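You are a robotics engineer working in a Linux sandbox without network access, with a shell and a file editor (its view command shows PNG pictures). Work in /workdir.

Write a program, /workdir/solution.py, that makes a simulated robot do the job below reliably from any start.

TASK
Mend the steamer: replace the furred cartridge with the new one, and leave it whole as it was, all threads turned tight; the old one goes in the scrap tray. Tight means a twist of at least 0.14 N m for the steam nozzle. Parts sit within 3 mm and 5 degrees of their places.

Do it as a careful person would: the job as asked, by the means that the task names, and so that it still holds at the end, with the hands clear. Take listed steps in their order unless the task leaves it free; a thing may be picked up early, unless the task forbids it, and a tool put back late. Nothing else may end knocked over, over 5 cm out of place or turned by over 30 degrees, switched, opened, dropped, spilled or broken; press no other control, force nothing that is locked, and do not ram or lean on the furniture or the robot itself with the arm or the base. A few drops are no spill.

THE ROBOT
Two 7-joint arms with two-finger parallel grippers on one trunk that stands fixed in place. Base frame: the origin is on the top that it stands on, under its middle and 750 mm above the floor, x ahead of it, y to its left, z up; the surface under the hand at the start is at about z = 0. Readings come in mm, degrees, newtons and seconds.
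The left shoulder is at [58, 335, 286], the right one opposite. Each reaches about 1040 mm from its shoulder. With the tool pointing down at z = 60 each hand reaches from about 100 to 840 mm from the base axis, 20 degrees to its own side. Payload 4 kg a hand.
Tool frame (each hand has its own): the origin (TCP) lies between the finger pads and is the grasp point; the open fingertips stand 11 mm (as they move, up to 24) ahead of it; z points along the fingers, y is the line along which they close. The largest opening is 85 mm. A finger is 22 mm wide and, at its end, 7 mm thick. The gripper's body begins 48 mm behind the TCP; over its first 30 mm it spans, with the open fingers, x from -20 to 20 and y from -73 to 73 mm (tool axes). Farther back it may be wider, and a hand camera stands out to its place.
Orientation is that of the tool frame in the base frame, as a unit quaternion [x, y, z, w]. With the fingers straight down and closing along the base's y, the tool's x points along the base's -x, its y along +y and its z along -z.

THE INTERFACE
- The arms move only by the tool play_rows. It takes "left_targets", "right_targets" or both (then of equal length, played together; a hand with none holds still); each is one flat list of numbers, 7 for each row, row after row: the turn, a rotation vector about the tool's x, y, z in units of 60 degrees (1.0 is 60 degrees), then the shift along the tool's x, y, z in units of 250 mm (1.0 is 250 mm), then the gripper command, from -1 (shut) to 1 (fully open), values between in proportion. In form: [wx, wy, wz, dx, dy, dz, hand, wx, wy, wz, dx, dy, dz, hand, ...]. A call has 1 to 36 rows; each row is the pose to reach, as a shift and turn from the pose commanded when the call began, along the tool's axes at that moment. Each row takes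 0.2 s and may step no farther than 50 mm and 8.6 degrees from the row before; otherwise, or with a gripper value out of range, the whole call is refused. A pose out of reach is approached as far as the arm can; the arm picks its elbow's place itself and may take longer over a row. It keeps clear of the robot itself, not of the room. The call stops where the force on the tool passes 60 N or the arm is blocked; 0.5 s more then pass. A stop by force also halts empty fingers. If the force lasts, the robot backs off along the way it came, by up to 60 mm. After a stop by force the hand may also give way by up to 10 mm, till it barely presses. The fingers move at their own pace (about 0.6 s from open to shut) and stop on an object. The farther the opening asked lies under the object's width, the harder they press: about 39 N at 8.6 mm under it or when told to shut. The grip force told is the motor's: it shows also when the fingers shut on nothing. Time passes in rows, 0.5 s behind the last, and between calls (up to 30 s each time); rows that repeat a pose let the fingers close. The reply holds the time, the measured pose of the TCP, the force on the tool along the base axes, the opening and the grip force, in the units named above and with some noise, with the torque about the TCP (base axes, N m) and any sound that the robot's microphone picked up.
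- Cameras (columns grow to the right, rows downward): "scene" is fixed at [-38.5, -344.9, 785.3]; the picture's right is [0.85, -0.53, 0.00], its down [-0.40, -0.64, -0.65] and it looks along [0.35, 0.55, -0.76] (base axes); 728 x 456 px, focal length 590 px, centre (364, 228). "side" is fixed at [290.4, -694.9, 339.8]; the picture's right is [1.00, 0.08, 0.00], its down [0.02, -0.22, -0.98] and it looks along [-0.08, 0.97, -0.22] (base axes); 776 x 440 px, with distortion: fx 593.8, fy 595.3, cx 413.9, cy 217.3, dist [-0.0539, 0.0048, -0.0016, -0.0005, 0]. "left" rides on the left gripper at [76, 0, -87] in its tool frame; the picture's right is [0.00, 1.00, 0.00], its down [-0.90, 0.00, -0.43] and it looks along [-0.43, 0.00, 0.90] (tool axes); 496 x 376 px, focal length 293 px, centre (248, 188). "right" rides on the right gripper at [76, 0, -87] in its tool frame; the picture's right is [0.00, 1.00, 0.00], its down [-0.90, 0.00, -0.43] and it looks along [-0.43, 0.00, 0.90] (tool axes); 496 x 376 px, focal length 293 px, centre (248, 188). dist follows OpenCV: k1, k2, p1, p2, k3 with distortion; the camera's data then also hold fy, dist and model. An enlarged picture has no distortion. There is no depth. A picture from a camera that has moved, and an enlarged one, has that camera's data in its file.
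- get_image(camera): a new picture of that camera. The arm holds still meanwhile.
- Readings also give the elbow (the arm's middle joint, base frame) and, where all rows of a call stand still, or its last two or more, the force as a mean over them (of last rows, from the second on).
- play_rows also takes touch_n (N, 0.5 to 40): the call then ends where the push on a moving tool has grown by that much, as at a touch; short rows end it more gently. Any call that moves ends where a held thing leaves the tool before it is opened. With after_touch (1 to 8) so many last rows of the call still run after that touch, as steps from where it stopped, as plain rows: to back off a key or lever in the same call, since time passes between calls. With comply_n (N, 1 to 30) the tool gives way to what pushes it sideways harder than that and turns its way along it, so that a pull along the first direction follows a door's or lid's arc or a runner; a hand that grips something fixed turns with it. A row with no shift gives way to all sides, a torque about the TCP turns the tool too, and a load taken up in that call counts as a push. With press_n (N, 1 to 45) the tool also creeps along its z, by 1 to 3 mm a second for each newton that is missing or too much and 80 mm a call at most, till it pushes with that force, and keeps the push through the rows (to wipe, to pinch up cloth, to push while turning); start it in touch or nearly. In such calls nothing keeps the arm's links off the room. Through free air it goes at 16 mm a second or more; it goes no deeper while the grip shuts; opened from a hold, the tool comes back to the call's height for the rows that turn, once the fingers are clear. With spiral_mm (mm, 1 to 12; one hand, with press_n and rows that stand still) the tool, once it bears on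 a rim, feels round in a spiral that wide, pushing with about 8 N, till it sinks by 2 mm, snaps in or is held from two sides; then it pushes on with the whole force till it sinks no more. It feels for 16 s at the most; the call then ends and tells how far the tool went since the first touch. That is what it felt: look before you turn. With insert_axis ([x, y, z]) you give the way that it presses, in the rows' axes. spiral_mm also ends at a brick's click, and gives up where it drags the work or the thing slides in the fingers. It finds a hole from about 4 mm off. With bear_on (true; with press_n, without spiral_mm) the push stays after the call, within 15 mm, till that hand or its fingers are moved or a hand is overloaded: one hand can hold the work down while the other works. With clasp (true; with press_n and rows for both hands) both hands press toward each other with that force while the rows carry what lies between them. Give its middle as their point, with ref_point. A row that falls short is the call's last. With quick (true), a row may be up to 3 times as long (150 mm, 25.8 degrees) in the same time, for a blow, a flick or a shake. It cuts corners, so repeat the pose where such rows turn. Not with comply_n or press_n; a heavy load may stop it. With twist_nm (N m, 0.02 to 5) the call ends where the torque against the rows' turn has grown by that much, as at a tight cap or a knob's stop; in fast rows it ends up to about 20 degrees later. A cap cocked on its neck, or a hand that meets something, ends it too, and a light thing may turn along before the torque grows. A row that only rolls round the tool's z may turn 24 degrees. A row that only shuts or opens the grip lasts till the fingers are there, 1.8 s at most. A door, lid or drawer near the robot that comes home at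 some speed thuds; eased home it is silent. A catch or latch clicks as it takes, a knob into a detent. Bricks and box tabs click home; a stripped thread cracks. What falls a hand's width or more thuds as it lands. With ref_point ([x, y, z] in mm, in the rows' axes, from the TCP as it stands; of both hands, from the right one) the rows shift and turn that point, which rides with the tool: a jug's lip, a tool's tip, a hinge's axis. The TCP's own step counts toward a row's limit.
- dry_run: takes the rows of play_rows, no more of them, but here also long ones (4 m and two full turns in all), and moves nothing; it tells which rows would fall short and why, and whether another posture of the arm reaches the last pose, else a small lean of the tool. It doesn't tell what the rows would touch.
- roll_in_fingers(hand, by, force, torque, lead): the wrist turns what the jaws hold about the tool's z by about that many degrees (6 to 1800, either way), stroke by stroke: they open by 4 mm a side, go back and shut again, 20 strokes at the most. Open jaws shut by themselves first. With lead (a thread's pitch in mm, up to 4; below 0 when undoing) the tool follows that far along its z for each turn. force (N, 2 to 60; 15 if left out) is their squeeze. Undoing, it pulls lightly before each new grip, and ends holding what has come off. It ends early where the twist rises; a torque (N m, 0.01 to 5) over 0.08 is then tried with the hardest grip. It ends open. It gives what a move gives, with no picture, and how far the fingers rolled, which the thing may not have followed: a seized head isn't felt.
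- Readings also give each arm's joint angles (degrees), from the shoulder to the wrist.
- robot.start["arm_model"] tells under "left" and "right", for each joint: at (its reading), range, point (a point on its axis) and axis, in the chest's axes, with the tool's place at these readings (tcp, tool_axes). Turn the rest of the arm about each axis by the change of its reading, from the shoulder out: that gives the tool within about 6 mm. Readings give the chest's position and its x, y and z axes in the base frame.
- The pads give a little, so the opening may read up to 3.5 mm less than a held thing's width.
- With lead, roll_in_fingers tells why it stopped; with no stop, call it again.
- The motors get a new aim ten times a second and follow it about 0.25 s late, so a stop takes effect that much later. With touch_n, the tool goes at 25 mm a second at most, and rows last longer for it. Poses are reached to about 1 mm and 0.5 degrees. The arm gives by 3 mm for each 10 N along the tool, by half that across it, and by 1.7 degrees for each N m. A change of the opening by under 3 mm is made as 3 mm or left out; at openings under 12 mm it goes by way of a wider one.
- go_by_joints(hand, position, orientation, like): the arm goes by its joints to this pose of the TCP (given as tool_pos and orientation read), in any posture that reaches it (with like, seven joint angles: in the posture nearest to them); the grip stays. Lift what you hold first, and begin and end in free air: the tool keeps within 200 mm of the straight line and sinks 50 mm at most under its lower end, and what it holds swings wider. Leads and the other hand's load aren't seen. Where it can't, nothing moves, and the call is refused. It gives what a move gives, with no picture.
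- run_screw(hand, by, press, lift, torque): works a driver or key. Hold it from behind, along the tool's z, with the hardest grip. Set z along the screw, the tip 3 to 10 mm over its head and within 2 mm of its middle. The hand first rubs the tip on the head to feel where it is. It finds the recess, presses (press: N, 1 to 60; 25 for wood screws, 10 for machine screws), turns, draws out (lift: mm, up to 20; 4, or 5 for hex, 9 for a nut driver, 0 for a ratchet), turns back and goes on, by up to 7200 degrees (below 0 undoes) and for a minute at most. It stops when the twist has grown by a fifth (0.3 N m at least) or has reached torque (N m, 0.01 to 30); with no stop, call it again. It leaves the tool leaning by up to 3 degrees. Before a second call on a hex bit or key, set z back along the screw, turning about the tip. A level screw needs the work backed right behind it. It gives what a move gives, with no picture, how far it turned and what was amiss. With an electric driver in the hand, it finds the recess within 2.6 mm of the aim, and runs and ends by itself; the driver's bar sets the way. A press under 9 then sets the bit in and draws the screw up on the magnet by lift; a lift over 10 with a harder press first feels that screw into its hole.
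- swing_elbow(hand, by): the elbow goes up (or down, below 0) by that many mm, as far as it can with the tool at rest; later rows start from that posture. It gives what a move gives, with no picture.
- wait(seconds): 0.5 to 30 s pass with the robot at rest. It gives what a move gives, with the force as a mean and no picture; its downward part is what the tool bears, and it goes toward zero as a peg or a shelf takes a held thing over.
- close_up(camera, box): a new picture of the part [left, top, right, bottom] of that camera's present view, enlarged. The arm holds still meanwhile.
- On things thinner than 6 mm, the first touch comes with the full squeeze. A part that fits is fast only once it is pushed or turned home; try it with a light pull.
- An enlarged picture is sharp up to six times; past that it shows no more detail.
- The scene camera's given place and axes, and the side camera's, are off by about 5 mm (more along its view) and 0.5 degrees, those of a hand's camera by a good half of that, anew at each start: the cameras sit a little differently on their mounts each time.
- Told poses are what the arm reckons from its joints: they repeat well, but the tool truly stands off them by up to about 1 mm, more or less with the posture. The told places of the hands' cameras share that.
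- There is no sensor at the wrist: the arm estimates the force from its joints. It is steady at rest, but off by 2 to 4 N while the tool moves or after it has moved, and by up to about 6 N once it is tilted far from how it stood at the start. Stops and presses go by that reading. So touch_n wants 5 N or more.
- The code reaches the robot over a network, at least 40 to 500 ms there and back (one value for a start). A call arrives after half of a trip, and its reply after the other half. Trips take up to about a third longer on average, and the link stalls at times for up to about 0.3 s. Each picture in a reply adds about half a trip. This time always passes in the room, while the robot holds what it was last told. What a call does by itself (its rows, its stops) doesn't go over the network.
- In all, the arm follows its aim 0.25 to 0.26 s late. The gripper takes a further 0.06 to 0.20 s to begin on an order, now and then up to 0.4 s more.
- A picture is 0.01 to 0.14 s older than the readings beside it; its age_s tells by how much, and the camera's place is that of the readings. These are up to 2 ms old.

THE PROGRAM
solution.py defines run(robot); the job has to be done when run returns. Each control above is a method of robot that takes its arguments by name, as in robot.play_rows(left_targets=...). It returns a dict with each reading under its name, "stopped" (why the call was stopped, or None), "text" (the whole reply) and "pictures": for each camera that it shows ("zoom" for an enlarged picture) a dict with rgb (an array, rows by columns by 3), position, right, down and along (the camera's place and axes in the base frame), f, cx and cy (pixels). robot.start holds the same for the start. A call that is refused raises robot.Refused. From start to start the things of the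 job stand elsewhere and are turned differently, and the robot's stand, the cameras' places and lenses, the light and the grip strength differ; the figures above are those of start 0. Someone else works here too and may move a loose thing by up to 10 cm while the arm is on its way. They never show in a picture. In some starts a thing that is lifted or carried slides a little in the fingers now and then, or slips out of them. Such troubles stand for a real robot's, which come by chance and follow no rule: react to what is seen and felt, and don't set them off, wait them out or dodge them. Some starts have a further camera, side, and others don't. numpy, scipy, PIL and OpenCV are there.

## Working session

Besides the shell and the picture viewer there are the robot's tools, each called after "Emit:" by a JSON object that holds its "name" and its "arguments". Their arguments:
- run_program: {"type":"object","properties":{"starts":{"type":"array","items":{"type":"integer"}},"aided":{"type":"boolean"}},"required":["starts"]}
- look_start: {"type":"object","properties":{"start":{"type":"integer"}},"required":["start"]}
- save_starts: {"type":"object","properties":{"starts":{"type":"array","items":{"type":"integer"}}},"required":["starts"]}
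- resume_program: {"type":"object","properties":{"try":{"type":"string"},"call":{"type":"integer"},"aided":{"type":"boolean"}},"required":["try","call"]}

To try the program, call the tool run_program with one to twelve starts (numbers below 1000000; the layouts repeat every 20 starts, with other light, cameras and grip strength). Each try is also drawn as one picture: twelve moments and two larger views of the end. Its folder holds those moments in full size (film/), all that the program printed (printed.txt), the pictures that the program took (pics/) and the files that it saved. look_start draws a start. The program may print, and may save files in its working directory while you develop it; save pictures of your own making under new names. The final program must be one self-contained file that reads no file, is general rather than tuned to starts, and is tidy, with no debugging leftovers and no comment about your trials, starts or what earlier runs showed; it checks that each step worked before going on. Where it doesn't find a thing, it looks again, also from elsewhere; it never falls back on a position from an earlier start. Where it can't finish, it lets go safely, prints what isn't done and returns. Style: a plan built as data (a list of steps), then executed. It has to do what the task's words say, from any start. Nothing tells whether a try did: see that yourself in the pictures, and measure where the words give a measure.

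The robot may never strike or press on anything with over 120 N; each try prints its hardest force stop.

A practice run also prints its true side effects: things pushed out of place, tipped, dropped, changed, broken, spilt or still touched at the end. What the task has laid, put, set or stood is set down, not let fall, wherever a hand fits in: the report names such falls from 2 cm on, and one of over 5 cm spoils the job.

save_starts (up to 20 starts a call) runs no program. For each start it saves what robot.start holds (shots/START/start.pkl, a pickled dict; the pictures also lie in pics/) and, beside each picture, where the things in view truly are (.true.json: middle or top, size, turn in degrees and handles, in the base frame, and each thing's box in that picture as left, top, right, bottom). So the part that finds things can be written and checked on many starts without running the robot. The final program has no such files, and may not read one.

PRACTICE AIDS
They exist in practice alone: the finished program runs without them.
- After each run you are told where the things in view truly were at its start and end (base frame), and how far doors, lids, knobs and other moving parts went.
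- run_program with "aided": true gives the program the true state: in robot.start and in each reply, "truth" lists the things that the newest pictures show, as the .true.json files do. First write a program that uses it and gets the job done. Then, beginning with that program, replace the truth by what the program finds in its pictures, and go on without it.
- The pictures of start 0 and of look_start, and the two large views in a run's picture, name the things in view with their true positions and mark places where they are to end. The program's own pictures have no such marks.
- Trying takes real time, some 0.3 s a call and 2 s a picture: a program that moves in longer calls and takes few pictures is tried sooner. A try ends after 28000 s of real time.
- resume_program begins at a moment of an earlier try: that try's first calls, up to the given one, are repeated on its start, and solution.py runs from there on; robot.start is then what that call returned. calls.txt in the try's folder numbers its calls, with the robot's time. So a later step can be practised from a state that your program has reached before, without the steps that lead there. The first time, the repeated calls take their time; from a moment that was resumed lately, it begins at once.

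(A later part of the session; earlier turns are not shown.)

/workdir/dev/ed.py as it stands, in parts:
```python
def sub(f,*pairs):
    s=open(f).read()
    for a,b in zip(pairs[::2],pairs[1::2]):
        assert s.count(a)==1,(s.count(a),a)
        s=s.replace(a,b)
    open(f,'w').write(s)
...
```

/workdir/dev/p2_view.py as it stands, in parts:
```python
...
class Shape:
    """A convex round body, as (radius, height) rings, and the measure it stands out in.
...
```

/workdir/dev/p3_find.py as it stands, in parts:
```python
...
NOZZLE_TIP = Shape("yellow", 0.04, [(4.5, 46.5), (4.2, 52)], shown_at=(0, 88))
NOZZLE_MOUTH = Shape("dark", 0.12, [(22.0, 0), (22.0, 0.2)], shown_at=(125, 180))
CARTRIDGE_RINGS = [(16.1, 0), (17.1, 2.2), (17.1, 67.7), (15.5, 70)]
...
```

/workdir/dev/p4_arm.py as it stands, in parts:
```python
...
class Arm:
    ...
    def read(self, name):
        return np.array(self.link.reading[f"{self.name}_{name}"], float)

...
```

```bash
cd /workdir/dev; sed -n 1,380p p5_job.py
```

```text
# ---------------------------------------------------------------- the job

HOVER = 70.0
STROKE = 176.0
YAWS = range(-165, 181, 15)
SURE = 0.55
NEAR_SEAT = 20.0    # of the nozzle's turn; from here on it is felt home
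HARD_STOP = 0.6     # torque over that of free turning: met once
STEADY_STOP = 0.2   # or kept up over many degrees
REST = np.array([330.0, 620.0, 380.0])
MEETINGS = [np.array([380.0, 110.0, 215.0]), np.array([330.0, 100.0, 260.0])]
LOOKOUTS = [(np.array([x, y, z], float), tool_axes(yaw, turn(yaw * UP) @ [0, pitch, 0]))
            for x, y, z, yaw, pitch in [(335, 20, 415, 0, 22), (300, 165, 350, 0, 20),
                                        (340, -170, 380, -15, 20), (250, 100, 340, -180, 10),
                                        (280, -150, 340, -180, 10)]]


class Job:
    """What is known of the table, and the steps that work on it."""

    def __init__(self, robot):
        self.link = Link(robot)
        self.arm, self.idle = Arm(self.link, "right"), Arm(self.link, "left")
        self.poses = {}     # of the parts that are in no hand, as last seen
        self.mounted = [BASE, OLD, NOZZLE, DOME]
        self.tray = None
        self.overviews = []
        self.spoilt = []    # places where the hand or a part has met something unforeseen

    # ---- moving among the things

    def obstacles(self, without=None):
        points = [pose.place(part.surface) for part, pose in self.poses.items()
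                  if part is not without]
        if self.tray is not None:
            for start, end in zip(self.tray, np.roll(self.tray, 1, axis=0)):
                points += [np.linspace(start, end, 30) - drop * UP for drop in (0, 10, 20)]
        column = circles([(48, z) for z in range(0, 260, 12)], 32)
        points += [at_height(arm.shoulder, 0) + column for arm in (self.arm, self.idle)]
        return np.vstack(points)

    def safe_height(self, *all_axes):
        tops = [pose.place(part.surface)[:, 2].max() for part, pose in self.poses.items()]
        return max([110, *tops]) + 14 + max(self.arm.hang(axes) for axes in (*all_axes, tool_axes(0)))

    def rise(self, *all_axes):
        arm = self.arm
        height = self.safe_height(arm.axes, *all_axes)
        if arm.position[2] < height - 4:
            arm.move(at_height(arm.position, height), step=15)

    def travel(self, position, axes):
        """Goes up, across over everything, and down to a pose."""
        arm = self.arm
        height = self.safe_height(arm.axes, axes)
        if apart(position, arm.position) > 8 or np.linalg.norm(turn_between(arm.axes, axes)) > 8:
            self.rise(axes)
            arm.move(at_height(position, max(height, position[2])), axes, step=25)
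        elif position[2] < arm.position[2]:
            arm.move(at_height(position, max(position[2], min(height, arm.position[2]))), axes)
        else:
            arm.move(position, axes)
        if apart(position, arm.position) > 12 or (
                arm.position[2] > position[2] + 0.5 and not arm.feel(position)):
            self.spoilt.append((position, axes))
            raise Trouble(f"something is in the way of the {arm.name} arm")

    def choose(self, options, opening, without=None):
        """The reachable one of the (cost, position, axes) options that has most room."""
        arm, points, scored = self.arm, self.obstacles(without), []
        for cost, position, axes in options:
            roll = abs(wrapped(yaw_and_lean(axes)[0] - arm.easy_yaw(position)))
            room = clearance(position, axes, opening, points)
            tried = sum(np.linalg.norm(np.cross(position - place, way[:, 2])) < 15
                        and angle_between(axes[:, 1], way[:, 1]) < 25 for place, way in self.spoilt)
            if roll < 150 and room > 1:
                scored.append((cost + 0.1 * max(roll - 100, 0) + 15 * tried - min(room, 14),
                               position, axes))
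        scored.sort(key=lambda entry: entry[0])
        for _, position, axes in scored[:4] + scored[4::max(1, len(scored) // 24)]:
            if arm.reaches(position, axes, self.safe_height(arm.axes, axes), HOVER):
                return position, axes
        return None

    def rest(self, arm):
        """Takes an arm out to its side, above all things, and there brings its elbow up."""
        position = REST * [1, arm.side, 1]
        axes = tool_axes(arm.easy_yaw(position))
        if arm.position[2] < 320:
            arm.move(at_height(arm.position, 330))
        arm.move(position, axes)
        like = [-arm.side * bearing_of(position - arm.shoulder), 10, 0, 85, 0, 85, 0]
        if np.abs(arm.read("joint angles") - like).max() > 50:
            self.link.call("go_by_joints", hand=arm.name, like=like, position=position.tolist(),
                           orientation=Rotation.from_matrix(axes).as_quat().tolist())
            arm.reckon(anew=True)

    def change_arms(self):
        self.rest(self.arm)
        self.arm, self.idle = self.idle, self.arm

    def suit_arm_to(self, place):
        """Changes arms if the other one reaches a place with more ease."""
        if self.idle.strain(place) < self.arm.strain(place):
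            if self.arm.held:
                self.set_aside(self.arm.held)
            self.change_arms()

    # ---- seeing

    def look(self, points=None, margin=15.0):
        view = self.arm.look(points, margin)
        if self.arm.held:
            view.block(self.arm.held_pose().place(self.arm.held.surface * 1.03))
        return view

    def note(self, part, pose):
        """Keeps a part's pose; a part of the steamer tells where all of it is."""
        if part in self.mounted:
            for other in self.mounted:
                z = self.poses[other].foot[2] if other in self.poses else other.seat_z
                self.poses[other] = Pose(at_height(pose.foot, z))
        elif (part in CARTRIDGES and pose.tilt < 25 and pose.foot[2] < NECK_Z - 6
              and apart(pose.at(part.length), self.poses[BASE].foot) < 9):
            self.mounted.append(part)
            self.poses[part] = Pose(at_height(self.poses[BASE].foot, pose.foot[2]))
        else:
            self.poses[part] = pose

    def levels(self, part):
        if part in self.mounted:
            return [self.poses[part].foot[2] if part in self.poses else part.seat_z]
        return [0.0, PLATE_Z, part.seat_z]

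    def sight(self, part, guess=None):
        """Measures a part near a guess, by a close look. Returns whether it is there."""
        guess = guess or self.poses[part]
        loose = part not in self.mounted
        view = self.look(guess.place(NECK.points if part is BASE else part.surface))
        if part is BASE and len(self.mounted) > 1:
            view.block(guess.place(circles([(18.5, NECK_Z), (18.5, 98)])))
        freedom = ANY_WAY if loose else ON_LEVEL if self.arm.calibrated else UPRIGHT
        pose, quality = fit(view, part.shapes, guess, freedom)
        if quality < 0.8:
            pose, quality = best([(pose, quality), spot(view, part, self.levels(part), freedom)])
        if quality < SURE or not -15 < pose.at(part.middle)[2] < 190:
            return False
        if part in CARTRIDGES and pose.axis @ (guess.axis if part is NEW else UP) < 0:
            pose = pose.flipped(part.length)
        if part is NEW:
            pose = stripes_down(view, pose)
        if pose.tilt < 9 and part is not DOME:
            pose = Pose(pose.at(0.85 * part.length) - 0.85 * part.length * UP)
        self.note(part, pose)
        return True

    def search(self, found_in, what):
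        """Looks from here and then from each lookout, till found_in likes a view."""
        arm = self.arm
        self.rise()
        if found_in(self.look()):
            return
        for position, axes in LOOKOUTS:
            if arm.side > 0:
                mirror = np.diag([1.0, -1.0, 1.0])
                position, axes = mirror @ position, mirror @ axes @ mirror
            arm.move(position, axes)
            if found_in(self.look()):
                return
        raise Trouble(f"the {what} is nowhere to be seen")

    def part_in(self, view, part):
        """Takes a close look at each place where the view may show the part."""
        tried = []
        for guess in guesses(view, part, self.levels(part), part not in self.mounted):
            pixel = view.project(guess.at(part.middle))
            if len(tried) < 4 and all(np.linalg.norm(pixel - other) > 15 for other in tried):
                tried.append(pixel)
                if self.sight(part, guess):
                    return True
        return False

    def find(self, part):
        self.search(lambda view: self.part_in(view, part), part.name)

    def known(self, part):
        """The pose of a part, which is searched for if there is none."""
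        if part not in self.poses:
            self.find(part)
        return self.poses[part]

    def tray_in(self, view):
        rim = spot_tray(view)
        self.tray = self.tray if rim is None else rim
        return rim is not None

    def viewpoints(self, place):
        """The (cost, position, axes) from which the camera sees a place past what is held."""
        arm, height = self.arm, max(self.safe_height(), 165)
        yaw = arm.yaw if arm.held is DOME else arm.easy_yaw(place)
        asides = {None: [(0, 0), (0, 90), (0, -90)], DOME: [(0, 165), (0, -165)]}
        for off, aside in itertools.product(YAWS, asides.get(arm.held, [(45, 0)])):
            axes = tool_axes(yaw + off)
            position = at_height(place - axes[:, :2] @ aside, height)
            cost = abs(off) / 15 + abs(aside[1]) / 30 + apart(position, arm.position) / 200
            yield cost, position, axes

    def visit(self, part):
        """Measures a part from close by."""
        for _ in range(3):
            before = self.known(part).at(part.middle)
            viewpoint = self.choose(self.viewpoints(before), self.arm.opening)
            if viewpoint is None:
                raise Trouble(f"the hand cannot get near the {part.name}")
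            self.travel(*viewpoint)
            if not self.sight(part):
                self.find(part)
            elif apart(before, self.poses[part].at(part.middle)) < 15:
                return
        raise Trouble(f"the {part.name} does not stay where it was seen")

    def measure_steamer(self):
        """Visits the part by which the steamer is best seen as it now is."""
        self.visit(next((part for part in (DOME, NOZZLE) if part in self.mounted), BASE))

    def calibrate(self, hand):
        """Finds how the camera sits on a hand, by views of the dome's knob from several sides."""
        if self.arm.name != hand:
            self.change_arms()
        self.measure_steamer()
        arm, pose, sightings = self.arm, self.poses[DOME], []
        low = pose.at(DOME.length)[2] + 18
        yaw = arm.easy_yaw(pose.foot)
        for roll, aside, up in [(-88, 0, HOVER), (-88, 0, 0), (88, 0, 0), (88, 40, HOVER)]:
            axes = tool_axes(yaw + roll)
            arm.move(at_height(pose.foot - aside * axes[:, 0], low + up), axes)
            view = arm.look(pose.place(KNOB.points))
            seen, quality = fit(view, [KNOB], pose, UPRIGHT, reaches=(9, 5, 2.5, 1.2, 1))
            if quality < SURE:
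                raise Trouble("the dome's knob is no longer in view")
            sightings.append((view, seen.at(KNOB.middle)))
        mount, middle, miss = camera_mount(sightings, pose.at(KNOB.middle)[2])
        if miss > 1.0:
            raise Trouble("the views of the steamer do not agree")
        arm.mount, arm.calibrated = mount, True
        self.note(DOME, Pose(middle))

    # ---- taking hold

    def grasps(self, part, pose, roll):
        """The ways to take a part: by its top if it stands, else across it near its foot."""
        if pose.tilt < 35 or part is DOME:
            slants = (0,) if part in self.mounted else (0, 18, -18, 33, -33)
            wanted = self.arm.easy_yaw(pose.foot) + roll
            for off, slant in itertools.product(YAWS, slants):
                axes = tool_axes(wanted + off, swing(UP, pose.axis)) @ turn([0, slant, 0])
                cost = (abs(off) / 60 + abs(slant) / (8 if pose.tilt > 12 else 2)
                        + angle_between(axes[:, 2], -UP) / 10)
                yield cost, pose.at(part.grip_at - 12) - (12 + abs(slant) / 9) * axes[:, 2], axes
            return
        across = unit(-UP + pose.axis[2] * pose.axis + 1e-3 * level(0))
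        rounds = range(-30, 31, 15) if pose.tilt < 150 else range(0, 360, 30)
        heights = (10,) if part is NOZZLE else (20, 14)
        for about, lean, sign, height, depth in itertools.product(
                rounds, (0, 15, 30), (1, -1), heights, (12, 9)):
            straight = turn(about * pose.axis) @ across
            closing = unit(np.cross(straight, pose.axis))
            fingers = turn(lean * closing) @ straight
            axes = np.column_stack([np.cross(sign * closing, fingers), sign * closing, fingers])
            cost = (abs(about) + lean) / 10 + (sign < 0) + (heights[0] - height + 12 - depth) / 3
            yield cost, pose.at(height) - depth * fingers, axes

    def line_up(self, part, roll):
        """Brings the open hand to hover over a part. Returns the grasp, in the part's terms."""
        for _ in range(5):
            self.suit_arm_to(self.known(part).foot)
            if apart(self.arm.position, self.poses[part].foot) > 120:
                self.visit(self.seen_by(part))
            before = self.poses[part]
            grasp = self.choose(self.grasps(part, before, roll), part.width + 22, part)
            if grasp is None:
                self.change_arms()
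                grasp = self.choose(self.grasps(part, before, roll), part.width + 22, part)
            if grasp is None:
                if part not in self.mounted:
                    del self.poses[part]
                raise Trouble(f"no hand can get at the {part.name}")
            position, axes = grasp
            self.arm.opening = part.width + 22
            self.travel(position - HOVER * axes[:, 2], axes)
            if not self.sight(self.seen_by(part)):
                self.find(self.seen_by(part))
                continue
            after = self.poses[part]
            if (np.linalg.norm(after.at(part.middle) - before.at(part.middle)) < 9
                    and angle_between(after.axis, before.axis) < 9):
                rotation = turn(swing(before.axis, after.axis))
                return after.foot + rotation @ (position - before.foot), rotation @ axes
        raise Trouble(f"the {part.name} does not stay where it was seen")

    def seen_by(self, part):
        """A cartridge in the steamer is found by the neck round it."""
        return BASE if part in self.mounted and part in CARTRIDGES else part

    def grasp(self, part, roll=0.0):
        """Shuts a hand on a part where it is."""
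        position, axes = self.line_up(part, roll)
        arm, before = self.arm, self.poses[part]
        arm.move(position - HOVER * axes[:, 2], axes)
        if not arm.feel(position):
            self.spoilt.append((position, axes))
            raise Trouble(f"the fingers met something on their way to the {part.name}")
        if not self.sight(self.seen_by(part)):
            self.spoilt.append((position, axes))
            raise Trouble(f"the {part.name} is not between the fingers")
        shift = at_height(self.poses[part].at(part.grip_at) - before.at(part.grip_at), 0)
        if np.linalg.norm(shift) > 12:
            raise Trouble(f"the {part.name} has been moved")
        if part in self.mounted:
            arm.move(position + shift, axes)
        arm.shut_on(part)

    def take(self, part):
        """From here on the grasped part rides with the hand."""
        arm = self.arm
        arm.held, arm.hold = part, self.poses.pop(part).seen_from(*arm.measured())
        if part in self.mounted:
            self.mounted.remove(part)

    def lift(self, part):
        """Draws a grasped part out of its place, and puts it back if more comes along."""
        arm, pose, mounted = self.arm, self.poses[part], list(self.mounted)
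        start, away = arm.position, unit(UP + pose.axis) if pose.tilt < 45 else UP
        self.take(part)
        arm.move(start + 16 * away, step=2)
        arm.move(start + 60 * away, step=4)
        if arm.read("contact_force")[2] < -15:
            arm.feel(start, step=2)
            self.release()
            self.mounted, self.poses[part] = mounted, pose
            raise Trouble(f"the {part.name} is stuck")
        self.rise()

    def pick_up(self, part):
        """Leaves a part in the hand at work, held by its top and clear of all else."""
        if self.arm.held is not part:
            self.grasp(part)
            self.lift(part)
        if angle_between(self.arm.hold.axis, -UP) > 45:
            self.hand_over(part)

    def hand_over(self, part):
        """The other hand takes a part, held across, by its top."""
        giver, taker = self.arm, self.idle
        giver.measure_hold()
        for meeting, bearing in itertools.product(MEETINGS, (90, 120, 60, 145)):
            half = np.radians(angle_between(giver.hold.axis, -UP) / 2)
            across = np.sin(half) * level(taker.side * bearing)
            axes = Rotation.align_vectors([across + np.cos(half) * UP, across - np.cos(half) * UP],
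                                          [giver.hold.axis, UP])[0].as_matrix()
            position = meeting * [1, taker.side, 1]
            taken = self.end_on(part, giver.hold.moved(position, axes), axes)
            if giver.reaches(position, axes, 0, 0) and taker.reaches(*taken, 0, HOVER):
                break
        else:
            raise Trouble("the hands cannot meet")
        self.travel(position, axes)
        position, axes = self.end_on(part, giver.held_pose(), giver.axes)
        taker.opening = part.width + 22
        taker.move(position - HOVER * axes[:, 2], axes)
        giver.measure_hold()
        position, axes = self.end_on(part, giver.held_pose(), giver.axes)
        taker.move(position - 45 * axes[:, 2], axes)
        if not taker.feel(position):
            raise Trouble("the hands met too soon")
        taker.shut_on(part)
        taker.held, taker.hold = part, giver.held_pose().seen_from(*taker.measured())
        giver.let_go(part)
        self.arm, self.idle = taker, giver
```

```bash
cd /workdir/dev; sed -n 381,730p p5_job.py
```

```text
        giver.move(giver.position - 80 * giver.axes[:, 2], step=15)
        self.rest(giver)

    @staticmethod
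    def end_on(part, pose, giver_axes):
        """The grasp from the top on a part that the other hand holds near its foot."""
        closing = unit(np.cross(giver_axes[:, 2], pose.axis))
        axes = np.column_stack([np.cross(closing, -pose.axis), closing, -pose.axis])
        return pose.at(max(part.grip_at, part.length - 3)), axes

    # ---- setting down

    def carrying(self, foot, yaw):
        """The tool's pose with the held part upright on its foot."""
        axes = tool_axes(yaw)
        axes = turn(swing(axes @ self.arm.hold.axis, UP)) @ axes
        return foot - axes @ self.arm.hold.foot, axes

    def lower_onto(self, foot, yaw, above):
        """Lowers the held part toward a place. Returns how far short of it the part stands."""
        arm = self.arm
        position, axes = self.carrying(foot, yaw)
        self.travel(position + above * UP, axes)
        arm.feel(position - 8 * UP, step=2)
        return arm.held_pose().foot[2] - foot[2]

    def release(self):
        """Opens the fingers and lifts them clear."""
        arm, part = self.arm, self.arm.held
        self.poses[part] = arm.held_pose()
        arm.let_go(part)
        arm.move(arm.position - HOVER * arm.axes[:, 2], step=15)

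    def stand(self, feet):
        """Stands the held part on that one of the (cost, place) pairs which suits best."""
        arm, part = self.arm, self.arm.held
        arm.measure_hold()
        choice = self.choose([(cost + abs(off) / 15, *self.carrying(foot, arm.yaw + off))
                              for cost, foot in feet for off in YAWS], part.width + 22)
        if choice is None:
            raise Trouble(f"there is no room to set down the {part.name}")
        foot, yaw = arm.hold.moved(*choice).foot, yaw_and_lean(choice[1])[0]
        position, axes = choice
        self.travel(at_height(position, self.safe_height(axes)), axes)
        arm.measure_hold()
        if self.lower_onto(foot, yaw, above=20) > 8:
            self.spoilt.append(choice)
            raise Trouble(f"the {part.name} met something above its place")
        self.release()

    def bare_places(self, part):
        """(cost, place) pairs on the bare table, near the steamer and out of the way."""
        places = np.array([(x, y, 0.0) for x in range(170, 480, 10) for y in range(-420, 430, 10)])
        reach = np.linalg.norm((places - self.arm.shoulder)[:, :2], axis=1)
        places = places[(reach > 265) & (reach < 620)]
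        known = cKDTree(self.obstacles()[:, :2]).query(places[:, :2])[0]
        for other, pose in self.poses.items():
            keep_off = other.radius + (90 if other in CARTRIDGES else 0)
            known = np.minimum(known, np.linalg.norm((places - pose.foot)[:, :2], axis=1) - keep_off)
        for place, _ in self.spoilt:
            known = np.minimum(known, np.linalg.norm((places - place)[:, :2], axis=1) + 10)
        for tolerance in (0.03, 0.045, 0.07):
            seen = np.max([bare_table(view, places, tolerance) for view in self.overviews], axis=0)
            room = np.minimum(seen + 8, known) - part.radius
            cost = np.linalg.norm(places - self.poses[BASE].foot, axis=1) - 2 * np.minimum(room, 45)
            order = [index for index in np.argsort(cost) if room[index] > 18]
            if order:
                return [((cost[index] - cost.min()) / 20, places[index]) for index in order[:40:8]]
        return []

    # ---- the steps

    def survey(self):
        for position, axes in LOOKOUTS[:3]:
            self.arm.move(position, axes)
            view = self.look()
            self.overviews.append(view)
            if NEW not in self.poses:
                self.part_in(view, NEW)
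            if self.tray is None:
                self.tray_in(view)
        self.known(NEW)
        if self.tray is None:
            self.search(self.tray_in, "scrap tray")

    def set_aside(self, part):
        self.pick_up(part)
        self.stand(self.bare_places(part))
        if not self.sight(part) or self.poses[part].tilt > 8:
            raise Trouble(f"the {part.name} does not stand where it was put")

    def wind(self, part, angle, **options):
        """Turns the gripped nozzle on its thread. Returns False if a twist ended that."""
        arm, before = self.arm, self.arm.axes
        free = arm.roll(angle, THREAD_LEAD * angle * UP, **options)
        rise = THREAD_LEAD * (angle if free else -turn_between(before, arm.axes)[2])
        self.poses[part] = Pose(self.poses[part].at(rise))
        return free

    def grip_anew(self, part, angle, first_place):
        """Opens after a stroke, rolls back, and shuts over the axis that the hand went round."""
        arm = self.arm
        middle = (first_place + arm.measured()[0]) / 2
        arm.let_go(part)
        arm.roll(angle, at_height(middle - arm.position, 0))
        arm.shut_on(part)

    def unscrew(self, part):
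        self.grasp(part, roll=-STROKE / 2)
        arm = self.arm
        for stroke in range(12):
            first_place = arm.measured()[0]
            self.wind(part, STROKE, step=15 if stroke else 8)
            if self.poses[part].foot[2] > NOZZLE_LOOSE_Z:
                self.poses[part] = Pose(at_height(self.poses[part].foot, NOZZLE_LOOSE_Z))
                hold, start = self.poses[part].seen_from(*arm.measured()), arm.position
                if arm.move(start + 10 * UP, step=1, touch_n=TOUCH):
                    self.take(part)
                    arm.hold = hold
                    return
                arm.move(start)
            self.grip_anew(part, -STROKE, first_place)
        raise Trouble(f"the {part.name} does not come off")

    def scrap(self, part):
        self.suit_arm_to(self.tray.mean(0))
        self.pick_up(part)
        arm = self.arm
        for _ in range(3):
            before = self.tray.mean(0)
            axes = tool_axes(arm.easy_yaw(before))
            self.travel(at_height(before - 50 * axes[:, 0], self.safe_height(axes)), axes)
            self.search(self.tray_in, "scrap tray")
            if apart(before, self.tray.mean(0)) < 20:
                break
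        middle = at_height(self.tray.mean(0), TRAY_FLOOR_Z)
        self.stand([(0, middle), *((3, middle + 15 * level(way)) for way in range(0, 360, 60))])
        if not self.lies_in_tray(part):
            raise Trouble(f"the {part.name} is not in the tray")

    def lies_in_tray(self, part):
        self.visit(part)
        self.search(self.tray_in, "scrap tray")
        middle = self.poses[part].at(part.middle)
        rim = self.tray[:, :2].astype(np.float32)
        return cv2.pointPolygonTest(rim, middle[:2].tolist(), True) > 10 and middle[2] < 55

    def inspect_tray(self, part):
        self.suit_arm_to(self.tray.mean(0))
        if self.arm.held or not self.lies_in_tray(part):
            self.scrap(part)

    def over_steamer(self, part, z):
        """Brings the part, held truly, to the steamer. Returns where its foot goes, and the yaw."""
        for _ in range(3):
            self.pick_up(part)
            if self.arm.holds_truly():
                self.measure_steamer()
                self.arm.measure_hold()
            if self.arm.holds_truly():
                return at_height(self.poses[BASE].foot, z), self.arm.yaw
            self.set_aside(part)
        raise Trouble(f"the {part.name} sits askew in the fingers")

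    def insert(self, part):
        if part is not self.arm.held:
            self.known(part)
        if part not in self.mounted:
            foot, yaw = self.over_steamer(part, part.seat_z)
            arm, depth = self.arm, NECK_Z - part.seat_z
            if self.lower_onto(foot, yaw, above=depth + 10) > depth - 6:
                arm.bear(30, spiral_mm=4)
            if arm.held_pose().foot[2] > NECK_Z - 6:
                raise Trouble(f"the {part.name} does not go into the neck")
            arm.bear(30)
            self.release()
            self.mounted.append(part)
            self.poses[part] = Pose(foot)
        for force in (35, 45):
            self.measure_steamer()
            proud = self.press(part, force)
            if proud < -5:
                self.mounted.remove(part)
                del self.poses[part]
                raise Trouble(f"the {part.name} is not in the neck")
            if proud < 2:
                return
        raise Trouble(f"the {part.name} does not go home")

    def press(self, part, force):
        """Pushes on a part with the shut fingers. Returns how far over its seat it then is."""
        arm, reach = self.arm, part.length + fingertips(0)
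        top = at_height(self.poses[part].foot, part.seat_z + reach)
        self.travel(top + 45 * UP, tool_axes(arm.yaw))
        arm.grip(0.0)
        if not arm.feel(top - 12 * UP, step=2):
            arm.bear(force)
        proud = arm.position[2] - top[2]
        arm.move(top + 45 * UP, step=10)
        arm.grip(part.width + 22)
        arm.reckon(anew=True)
        return proud

    def put_on(self, part, z, above):
        """Sets a part on the steamer, lets it settle, and sees that it sits in the middle."""
        foot, yaw = self.over_steamer(part, z)
        short = self.lower_onto(foot, yaw, above)
        if short > 7:
            raise Trouble(f"the {part.name} does not go down on the steamer")
        if part is DOME:
            self.arm.bear(25)
        self.release()
        view = self.look(Pose(foot).place(part.surface))
        pose, quality = fit(view, part.shapes, Pose(foot), ON_LEVEL)
        if quality < SURE or apart(pose.foot, foot) > 2.5:
            raise Trouble(f"the {part.name} sits askew")
        self.mounted.append(part)
        self.poses[part] = Pose(foot)

    def screw_on(self, part):
        if part not in self.mounted:
            self.put_on(part, NOZZLE_LOOSE_Z, above=40)
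        self.grasp(part, roll=STROKE / 2)
        arm, tight = self.arm, self.run_down(part)
        arm.let_go(part)
        arm.move(arm.position + HOVER * UP, step=15)
        seat = Pose(at_height(self.poses[part].foot, part.seat_z))
        view = self.look(seat.place(part.surface))
        pose, quality = best(fit(view, part.shapes, Pose(seat.at(up)), UPRIGHT) for up in (0, 6))
        proud = pose.foot[2] - part.seat_z if quality > SURE else 0
        self.poses[part] = Pose(seat.at(proud if proud > 4 else 0))
        if proud > 4:
            self.unscrew(part)
            raise Trouble(f"the {part.name} has not gone down its thread")
        if not tight:
            raise Trouble(f"the {part.name} is not tight")

    def turn_left(self, part):
        """The angle that the nozzle has yet to turn to its seat, by count."""
        return (self.poses[part].foot[2] - part.seat_z) / THREAD_LEAD

    def run_down(self, part):
        """Screws the gripped nozzle down, stroke by stroke. Returns whether it got tight."""
        while self.turn_left(part) > -150:
            first_place, before = self.arm.measured()[0], self.turn_left(part)
            angle = min(STROKE, before - NEAR_SEAT)
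            if angle < 5 or not self.wind(part, -angle, step=8, twist_nm=0.5):
                if abs(angle) > 5:      # the count is out, and the nozzle may bear on its seat
                    self.wind(part, NEAR_SEAT, step=4)
                if self.tighten(part):
                    return True
            self.grip_anew(part, before - self.turn_left(part), first_place)
        return False

    def tighten(self, part):
        """Turns on degree by degree. Returns whether the torque rose over that of free turning."""
        twists = []
        while len(twists) < 3 * NEAR_SEAT:
            self.wind(part, -1.0, step=0.5)
            twists.append(self.arm.twist())
            rise = np.array(twists[6:]) - np.median(twists[:6])
            steady = len(rise) >= 20 and np.percentile(rise[-20:], 25) > STEADY_STOP
            if (rise > HARD_STOP).any() or (steady and self.turn_left(part) < 0):
                return True
        return False

    def press_on(self, part):
        if part not in self.mounted:
            self.link.sounds.clear()
            self.put_on(part, part.seat_z, above=15)
        for force in (25, 35, 45, None):
            if any("snap" in sound or "click" in sound for sound in self.link.sounds):
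                return
            if force:
                self.press(part, force)
        raise Trouble(f"the {part.name} does not snap home")

    def withdraw(self):
        self.rest(self.arm)
        self.rest(self.idle)

    # ---- when a step goes wrong

    def recover(self):
        """Draws the hands back from whatever they touch; what is held stays held."""
        for arm in (self.idle, self.arm):
            if not arm.held and arm.opening < 50:
                arm.grip(min(max(arm.read("grip_width") + 22, 56), FULL_OPENING))
            if arm.position[2] < 300:
                arm.move(arm.position - 50 * arm.axes[:, 2], step=10)
            if arm is self.idle:
                self.rest(arm)

    def give_up(self):
        """Sets down what is held and takes the hands away."""
        if self.arm.held:
            self.stand(self.bare_places(self.arm.held))
        self.rest(self.arm)


Step = namedtuple("Step", "name action arguments", defaults=[()])

PLAN = [
    Step("take the arms out to the sides", Job.withdraw),
    Step("true up the left camera", Job.calibrate, ["left"]),
    Step("true up the right camera", Job.calibrate, ["right"]),
    Step("look over the table", Job.survey),
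    Step("set the dome aside", Job.set_aside, [DOME]),
    Step("unscrew the nozzle", Job.unscrew, [NOZZLE]),
    Step("set the nozzle aside", Job.set_aside, [NOZZLE]),
    Step("put the old cartridge in the scrap tray", Job.scrap, [OLD]),
    Step("push the new cartridge home", Job.insert, [NEW]),
    Step("screw the nozzle on tight", Job.screw_on, [NOZZLE]),
    Step("press the dome on", Job.press_on, [DOME]),
    Step("see that the old cartridge is still in the tray", Job.inspect_tray, [OLD]),
    Step("take the hands away", Job.withdraw),
]
ATTEMPTS = 8


def attempt(name, action, *arguments):
    try:
        action(*arguments)
    except Exception as trouble:
        print(f"{name}: {trouble}")
        return False
    return True


def run(robot):
    job = Job(robot)
    for number, step in enumerate(PLAN):
        for _ in range(ATTEMPTS):
            if attempt(step.name, step.action, job, *step.arguments):
                break
            attempt("draw back", job.recover)
        else:
            attempt("let go", job.give_up)
            print("Not done:", "; ".join(left.name for left in PLAN[number:]))
            return
    print("The steamer is mended.")
```

```bash
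cd /workdir/dev; cat hd.py; echo ------; cat t42.py; echo ------; cat inj.py i1.py; echo -----; cat devtail.py; echo ----; cat sm.py; cat lg.sh; cat ed.py; ls /workdir; ls /workdir/tries 2>/dev/null | tail -8
```

```text
exec(open('/workdir/dev/off.py').read().replace("os.path.dirname(os.path.abspath(__file__))","'/workdir/dev'"))
------
exec(open('/workdir/dev/hd.py').read())
import multiprocessing as mp
D=[]
for s in (4,5,7,13):
    run=f'023_start{s}'; got={}
    for e in load(run):
        t=e['truth'].get('steam nozzle')
        if not t or not e['where'].endswith('sight') or t['centre'][2]>40: continue
        c=np.array(t['centre'],float); v=mk(e)
        near=np.linalg.norm(v.project(c)-v.size/2)<110 and v.shows(c[None])[0]
        if near and t['tilt']<20: continue
        key=(near,round(t['tilt']/10),*np.round(v.position/40),*(np.round(v.on_level(v.size/2,20)/30) if not near else []))
        if key in got: continue
        got[key]=1; D.append((s,e,t,near))
D=[d for d in D if d[3]]+[d for d in D if not d[3]][::3]
def one(d):
    s,e,t,near=d; v=mk(e); t0=time.time()
    p,q=spot(v,NOZZLE,[0.0,60.0],ANY_WAY)
    return p,q,time.time()-t0
R=mp.Pool(2).map(one,D); ims=[]; fp=[]
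for (s,e,t,near),(p,q,dt) in zip(D,R):
    c=np.array(t['centre'])
    if near:
        print(s,e['n'],t['tilt'],'q %.2f'%q,*([p.at(25.5)-c,round(p.tilt),round(bearing_of(p.axis)),round(angle_between(mk(e).position-c,p.axis))] if p else []),'%.1fs'%dt)
        if len(ims)<12: ims.append(draw(mk(e),[([sh for sh in NOZZLE.shapes if sh.faces(mk(e),p)],p)] if p else [],f"{s} {e['n']} {q:.2f}"))
    elif p and np.linalg.norm(p.at(25)-c)>20: fp.append(round(q,2))
print(len(fp),sorted(fp)[-12:])
sheet(ims,4,0.75)
------

# ======== development: let a part fall on its way
_rng = np.random.default_rng()
_DROPS = []
_init0 = Job.__init__
def _init(self, robot):
    global _job
    _init0(self, robot); _job = self
    _DROPS[:] = [list(d) for d in _choose_drops(_rng)]
    LOG("DROPS", [(d[0].name, *d[1:]) for d in _DROPS])
Job.__init__ = _init
_play1 = Arm.play
def _play_drop(self, poses, **o):
    for d in _DROPS:
        part, step, dist = d
        if self.held is part and not o and len(poses) > 1 and step in _where():
            base = _job.poses[BASE].foot
            pts = [self.position] + [p for p, _ in poses]
            r = [apart(p, base) - dist for p in pts]
            for i in range(len(poses)):
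                if r[i] * r[i + 1] <= 0 and r[i] != r[i + 1]:
                    _DROPS.remove(d)
                    s = r[i] / (r[i] - r[i + 1])
                    _play1(self, poses[:i] + [(pts[i] + s * (pts[i + 1] - pts[i]), poses[i][1])])
                    LOG("!!!!! TROUBLE INJECT", part.name, dist)
                    self.grip(min(part.width + 15, 85)); self.grip(0.0)
                    LOG("!!!!! TROUBLE INJECT did not fall")
                    return True
    return _play1(self, poses, **o)
Arm.play = _play_drop
def _choose_drops(rng):
    return [(NOZZLE, "set_aside", float(rng.choice([28, 35, 92, 100]))), (NOZZLE, "screw_on", float(rng.choice([30, 96, 104])))]
-----


# ======== development wrapper
import pickle as _pk, traceback as _tb, sys as _sys
np.set_printoptions(precision=2, suppress=True, linewidth=220)
_truth = {}
def LOG(*a):
    with open("log.txt", "a") as f: f.write(" ".join(map(str, a)) + "\n")
_rec = []
_call = Link.call
def _where():
    names = []
    f = _sys._getframe(2)
    while f and f.f_code.co_name not in ("attempt", "run"):
        names.append(f.f_code.co_name); f = f.f_back
    return ">".join(n for n in names[::-1] if n not in ("play", "_play", "<lambda>", "act", "move", "look") and not n.startswith("_"))
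def _logged(self, control, **kw):
    r = _call(self, control, **kw)
    _rec.append((control, kw, r, _where()))
    for t in r.get("truth") or []:
        if "centre" in t and "size" in t: _truth[t["name"]] = t
    if control == "dry_run": LOG(f"  dry {_where()} {r['text'][:150]}")
    elif control in ("get_image", "close_up"): LOG(f"#{self.robot._n} pic {_where()}")
    elif control != "play_rows": LOG(f"#{self.robot._n} {control} {r['text'][:600]}")
    return r
Link.call = _logged
_play0 = Arm.play
def _play(self, poses, **o):
    try: return _play0(self, poses, **o)
    finally:
        r = self.link.reading; p, R = self.measured(); yaw, lean = yaw_and_lean(R)
        extra = [x[:200] for x in r["text"].split("\n") if not x.startswith(("left_", "right_", "chest", "time_s", "left joints", "right joints"))]
        LOG(f"#{self.link.robot._n} {_rec[-1][3]} {self.name[0]} t={r['time_s']} p={p} e={p - poses[-1][0]} y={yaw:.0f} l={lean[:2]} F={self.read('contact_force')} Tz={self.read('wrist_torque')[2]} w={self.read('grip_width')} q7={self.read('joint angles')[6]:.0f} {o or ''} {extra or ''}")
Arm.play = _play
_TN = {DOME: "steam dome", NOZZLE: "steam nozzle", OLD: "furred cartridge", NEW: "new cartridge", BASE: "cap steamer"}
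def _tr(part):
    t = _truth.get(_TN[part])
    return f"TRUE c={t['centre']} tilt={t['tilt']} yaw={t['yaw']}" if t else ""
_fit0 = fit
_q = []
def fit(*a, **k):
    r = _fit0(*a, **k); _q.append(round(r[1], 2)); return r
_sight0 = Job.sight
def _sight(self, part, guess=None):
    _q.clear(); ok = _sight0(self, part, guess); p = self.poses.get(part)
    LOG("   SIGHT", part.name, ok, len(_q), _q[0], max(_q), *([p.at(part.length / 2), f"tilt={p.tilt:.1f}"] if ok else []), _tr(part)); return ok
Job.sight = _sight
_mh0 = Arm.measure_hold
def _mh(self):
    _q.clear(); b = self.hold; r = _mh0(self); p = self.held_pose()
    LOG("   HOLD", self.held.name, len(_q), max(_q), b.foot, b.axis, "->", self.hold.foot, self.hold.axis, p.at(self.held.length / 2), f"tilt={p.tilt:.1f}", _tr(self.held)); return r
Arm.measure_hold = _mh
_cm0 = camera_mount
def camera_mount(s, h):
    r = _cm0(s, h); LOG("   MOUNT", *r, _q[-4:], _tr(BASE)); return r
_sp0 = Job.press
def _sp(self, part, force):
    r = _sp0(self, part, force); LOG("   PROUD", r, _tr(part)); return r
Job.press = _sp
_att0 = attempt
def attempt(name, action, *a):
    LOG("=====", name)
    def act(*a):
        try: action(*a)
        except Trouble as t: LOG("!!!!! TROUBLE", t); raise
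        except Exception: LOG("!!!!! TROUBLE CRASH", _tb.format_exc()[-1500:]); raise
    return _att0(name, act, *a)
_run0 = run
def run(robot):
    try: _run0(robot)
    except Exception: print(_tb.format_exc()[-700:]); LOG(_tb.format_exc())
    finally: _pk.dump((robot.start, _rec), open("rec.pkl", "wb"))
----
"""sm.py RUNNO: one short summary for each try of a run"""
import glob,sys,re,os
import numpy as np
for d in sorted(glob.glob(f'/workdir/runs/{sys.argv[1]}_start*'),key=lambda s:int(s.split('start')[-1])):
    L=open(d+'/log.txt').read().split('\n'); out=[]
    def F(l): return np.array(re.search(r'F=\[([^\]]*)\]',l).group(1).split(),float)
    pull=[F(l)[2] for l in L if 'scrap>pick_up ' in l and 'F=' in l][:1]
    lat=[np.hypot(*F(l)[:2]) for l in L if 'wind>roll' in l and 'F=' in l] or [0]
    tw=[re.search(r'Tz=(\S+)',l).group(1) for l in L if 'tighten' in l and 'Tz=' in l]
    pr=[f"{float(l.split()[1]):.1f}" for l in L if 'PROUD' in l]
    yaw=re.findall(r'(?:MOUNT|SIGHT base).*yaw=(-?\d+)','\n'.join(L))
    t=re.findall(r' t=([\d.]+)','\n'.join(L))[-1]
    print(os.path.basename(d),'t',t,'pull',*pull,'lat %.1f'%max(lat),'tw',*tw[-4:],'proud',*pr,'yaw',*yaw[:1],*yaw[-1:],'spiral' if any('spiral_mm' in l for l in L) else '','HO' if any('hand_over' in l for l in L) else '',*re.findall(r'heard: (\w+)','\n'.join(L)))
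    n=''
    for l in L:
        if l[:1]=='#': n=l.split()[0]
        if 'TROUBLE' in l or 'Error' in l: print('    ',n,l[:150].replace('!!!!! TROUBLE',''))
#!/bin/bash
# lg.sh RUN [from [to [width]]]: the log without routine moves
f=/workdir/runs/$1/log.txt
awk -v a=${2:-0} -v b=${3:-99999} '/^#[0-9]/{n=substr($1,2)+0} n>=a&&n<=b' $f | grep -v "^  dry.*every row\| pic " | sed -e "s/the commanded pose[^']*//; s/the force on the tool changed by as much as was asked/TOUCH/; s/stopped in row \([0-9]*\) ([a-z]* hand)/row\1/; s/  */ /g; s/[a-z_>]*>\([a-z_]*>[a-z_]*\) /\1 /" | cut -c1-${4:-230}
def sub(f,*pairs):
    s=open(f).read()
    for a,b in zip(pairs[::2],pairs[1::2]):
        assert s.count(a)==1,(s.count(a),a)
        s=s.replace(a,b)
    open(f,'w').write(s)
def between(f,start,end,new):
    s=open(f).read(); assert s.count(start)==1,(s.count(start),start)
    a=s.index(start); b=s.index(end,a+1)
    open(f,'w').write(s[:a]+new+s[b:])
dev
pics
runs
shots
solution.py
start0
```

```bash
cd /workdir/dev; cat off.py; echo -----; cat t43.py; echo ----; ls ../runs | tail -20
```

```text
"""offline helpers"""
import pickle,glob,time,sys,os
_d=os.path.dirname(os.path.abspath(__file__))
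exec(''.join(open(_d+'/'+f).read() for f in ('p1_geometry.py','p2_view.py','p3_find.py','p4_arm.py','p5_job.py')))
np.set_printoptions(precision=2,suppress=True,linewidth=200)
def load(run):
    """list of dicts for each picture of a run"""
    d=f'{_d}/../runs/{run}'
    start,rec=pickle.load(open(d+'/rec.pkl','rb'))
    import re as _re
    log=open(d+'/log.txt').read()
    mounts=[np.array(m.split(),float) for m in _re.findall(r'MOUNT \[([^\]]*)\]',log)]
    out=[];last=start;truth={};n=1
    for control,kw,r,where in rec:
        n+=1
        if 'left_tool_pos' in r: last=r
        for t in r.get('truth') or []:
            if 'centre' in t and 'size' in t: truth[t['name']]=t
        if control in('get_image','close_up'):
            h=kw['camera']; pic=r['pictures']['zoom' if control=='close_up' else h]
            mount=(mounts[0] if (h=='right')==(run<'017') else mounts[-1]) if mounts else np.zeros(6)
            out.append(dict(n=n,where=where,pic=pic,hand=h,p=np.array(last[h+'_tool_pos']),R=Rotation.from_quat(last[h+'_orientation']).as_matrix(),w=last[h+'_grip_width'],truth=dict(truth),mount=mount,zoom=control=='close_up'))
    return out
def mk(e):
    v=View(e['pic'],e['mount'])
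    for b in finger_boxes(e['w']): v.block(e['p']+corners(b+[[-1],[1]])@e['R'].T)
    return v
def draw(v,items=(),text='',pts=None):
    im=(255*(v.rgb/255)**0.6).astype(np.uint8)[:,:,::-1].copy()
    im[v.blocked>0,2]=np.minimum(im[v.blocked>0,2],215)+40
    for shapes,pose in items:
      for sh in shapes:
        if type(sh) is Holes:
          for p in v.project(sh.match(v,pose,1).points): cv2.circle(im,tuple(np.round(p*8).astype(int)),9,(0,255,0),-1,shift=3)
        else:
          for p in v.project(sh.outline(v,pose,40)[0]): cv2.circle(im,tuple(np.round(np.clip(p,-1e4,1e4)*8).astype(int)),7,(0,255,0),-1,shift=3)
    if pts is not None:
        for p in pts: cv2.circle(im,tuple(np.round(p*8).astype(int)),10,(0,255,255),-1,shift=3)
    cv2.putText(im,str(text),(4,14),0,0.5,(0,255,255),1)
    return im
def sheet(ims,cols=3,f=1.0):
    ims=[cv2.resize(i,(int(496*f),int(376*f)),interpolation=cv2.INTER_AREA) for i in ims]
    while len(ims)%cols: ims.append(ims[0]*0)
    cv2.imwrite('/tmp/a.png',np.vstack([np.hstack(ims[k:k+cols]) for k in range(0,len(ims),cols)]))
-----
exec(open('/workdir/dev/hd.py').read())
import multiprocessing as mp
D=[]
for run in ['023_start4','023_start5','023_start7','023_start13']+[os.path.basename(d) for d in glob.glob('/workdir/runs/022_*')]:
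    got={}
    for e in load(run):
        t=e['truth'].get('steam nozzle')
        if not t or not e['where'].endswith('sight') or t['centre'][2]>40: continue
        c=np.array(t['centre'],float); v=mk(e)
        if not(np.linalg.norm(v.project(c)-v.size/2)<110 and v.shows(c[None])[0]): continue
        key=(round(t['tilt']/10),*np.round(v.position/40))
        if key in got: continue
        got[key]=1
        axis=UP if t['tilt']==0 else -UP if t['tilt']==180 else level(-133 if run=='023_start5' else -124)
        D.append((e,Pose(c-25.5*axis,axis),t['tilt']))
pickle.dump([(e,p.foot,p.axis,t) for e,p,t in D],open('/tmp/noz.pkl','wb'))
VS=[(22,[(25.8, 0), (27.6, 1.6), (27.6, 39.2), (25.8, 44.7), (5, 45.6)],0.12),
(23,[(25.8, 0), (27.6, 1.6), (27.6, 39.2), (25.8, 44.7), (5, 45.6)],0.12),
(23,[(27.3, 0), (27.6, 1.6), (27.6, 39.2), (25.8, 44.7), (5, 45.6)],0.12),
(23,[(27.3, 0), (27.6, 1.6), (27.6, 39.2), (25.8, 44.7), (5, 45.6)],0.06),
(23.5,[(27.3, 0), (27.6, 1.6), (27.6, 39.2), (25.8, 44.7), (5, 45.6)],0.06),
(23,[(27.6, 0), (27.6, 41), (25.3, 45), (5, 45.6)],0.06),
]
def one(k):
    rm,rings,cm=VS[k]
    S=[Shape("dark",0.08,rings),NOZZLE_TIP,Shape("dark",cm,[(rm,0),(rm,0.2)],shown_at=(125,180))]
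    out={}
    for e,p0,t in D:
        v=mk(e); p,q=fit(v,S,p0,ANY_WAY); d=p.at(25)-p0.at(25)
        a=angle_between(v.position-p0.at(25),p0.axis)
        out.setdefault((t,t==90 and a>88),[]).append([np.hypot(*d[:2]),d[2],angle_between(p.axis,p0.axis),q])
    return out
for k,out in enumerate(mp.Pool(2).map(one,range(len(VS)))):
    for t,r in sorted(out.items()):
        r=np.array(r); print(k,t[0],int(t[1]),len(r),'med',np.median(r,0),'max',abs(r).max(0)[:3],'q',np.percentile(r[:,3],[0,10]))
----
019_start7
019_start9
020_start11
020_start9
021_start7
021_start9
022_start100
022_start104
022_start105
022_start108
022_start113
022_start114
022_start115
022_start117
022_start118
022_start119
023_start13
023_start4
023_start5
023_start7
```

```bash
cd /workdir/dev; cat > /tmp/e.py <<'E'
exec(open('ed.py').read())
sub('p3_find.py','[(25.8, 0), (27.6, 1.6), (27.6, 39.2)','[(26.5, 0), (27.6, 1.6), (27.6, 39.2)',
'Shape("dark", 0.12, [(22.0, 0), (22.0, 0.2)]','Shape("dark", 0.06, [(23.5, 0), (23.5, 0.2)]')
E
python3 /tmp/e.py; time python3 t42.py
```

```text
4 244 180 q 0.52 [ 0.6  -0.84  7.34] 173 21 153 1.1s
4 254 180 q 0.97 [-0.01 -0.46  1.07] 179 -29 163 0.1s
4 260 180 q 0.89 [ 1.53 -0.26  0.77] 179 36 160 0.2s
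4 266 180 q 0.99 [-1.   -1.49  3.49] 179 125 151 0.2s
4 273 180 q 0.95 [ 0.02 -1.71  1.8 ] 179 -18 159 0.2s
4 279 180 q 0.99 [-2.25 -2.19  1.77] 179 150 147 0.4s
4 285 180 q 0.79 [-2.11 -2.06  0.25] 177 14 137 1.0s
4 301 180 q 0.99 [-0.94 -1.4   3.13] 179 120 151 0.1s
4 373 180 q 0.76 [-0.24  4.39  4.52] 178 95 122 1.1s
4 380 180 q 0.97 [ 0.9  -0.64  1.73] 179 -56 161 0.1s
4 386 180 q 0.46 [ 3.6  -6.82 10.69] 160 120 170 1.2s
4 392 180 q 0.90 [0.9  0.41 2.09] 179 21 158 0.1s
4 399 180 q 0.96 [-1.03  0.51  3.95] 179 -163 153 0.2s
4 405 180 q 0.90 [-0.79  1.42  3.2 ] 180 68 154 0.2s
4 563 180 q 0.90 [ 0.73 -1.61  3.77] 180 -89 151 0.1s
5 276 90 q 0.78 [ 2.64 -2.99 -1.93] 90 -133 75 1.3s
5 279 90 q 0.46 [ 1.41  5.41 12.63] 95 135 91 1.1s
5 356 90 q 0.48 [ 4.54  2.44 12.51] 88 -38 89 1.1s
7 119 90 q 1.00 [ 0.84 -0.82 -0.99] 89 -125 63 0.1s
7 122 90 q 0.49 [-0.33  4.65 11.08] 89 150 91 1.0s
7 137 90 q 0.83 [-1.31 -0.79  2.7 ] 94 -124 84 1.4s
7 264 90 q 0.77 [-0.04 -0.93 -1.38] 93 -123 83 1.4s
13 119 180 q 0.62 [-0.74  0.01 11.87] 2 144 26 1.4s
13 125 180 q 0.76 [  4.89   0.74 -11.78] 174 -40 174 1.4s
13 129 180 q 0.87 [-1.76 -4.09  1.54] 166 -114 173 0.2s
13 134 180 q 0.79 [0.87 0.68 1.75] 179 -2 156 1.1s
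13 147 180 q 0.77 [-0.17 -3.48  3.86] 172 -129 166 1.5s
13 152 180 q 0.51 [ -7.07 -18.69  34.52] 172 -122 147 1.6s
13 158 180 q 0.54 [-1.53 -4.74 16.17] 161 -125 167 0.9s
13 165 180 q 0.76 [-0.2  -0.75 -0.28] 179 -63 162 1.4s
13 171 180 q 0.83 [ 0.99 -0.69  1.76] 179 90 162 1.6s
13 185 180 q 0.49 [  3.4    4.95 -33.21] 16 -171 15 1.7s
13 303 180 q 0.79 [ 1.83 -0.07 -0.12] 178 -1 158 1.0s
13 306 180 q 0.84 [ 1.08 -0.5   0.47] 180 -155 160 1.3s
13 344 180 q 0.76 [ 1.22 -1.17  1.33] 179 -78 160 1.4s
13 351 180 q 0.44 [2.46 1.71 1.69] 175 45 143 0.8s
51 [0.48, 0.5, 0.53, 0.53, 0.55, 0.55, 0.56, 0.56, 0.57, 0.58, 0.6, 0.67]
real	0m40.970s
user	1m12.197s
sys	0m0.836s
```

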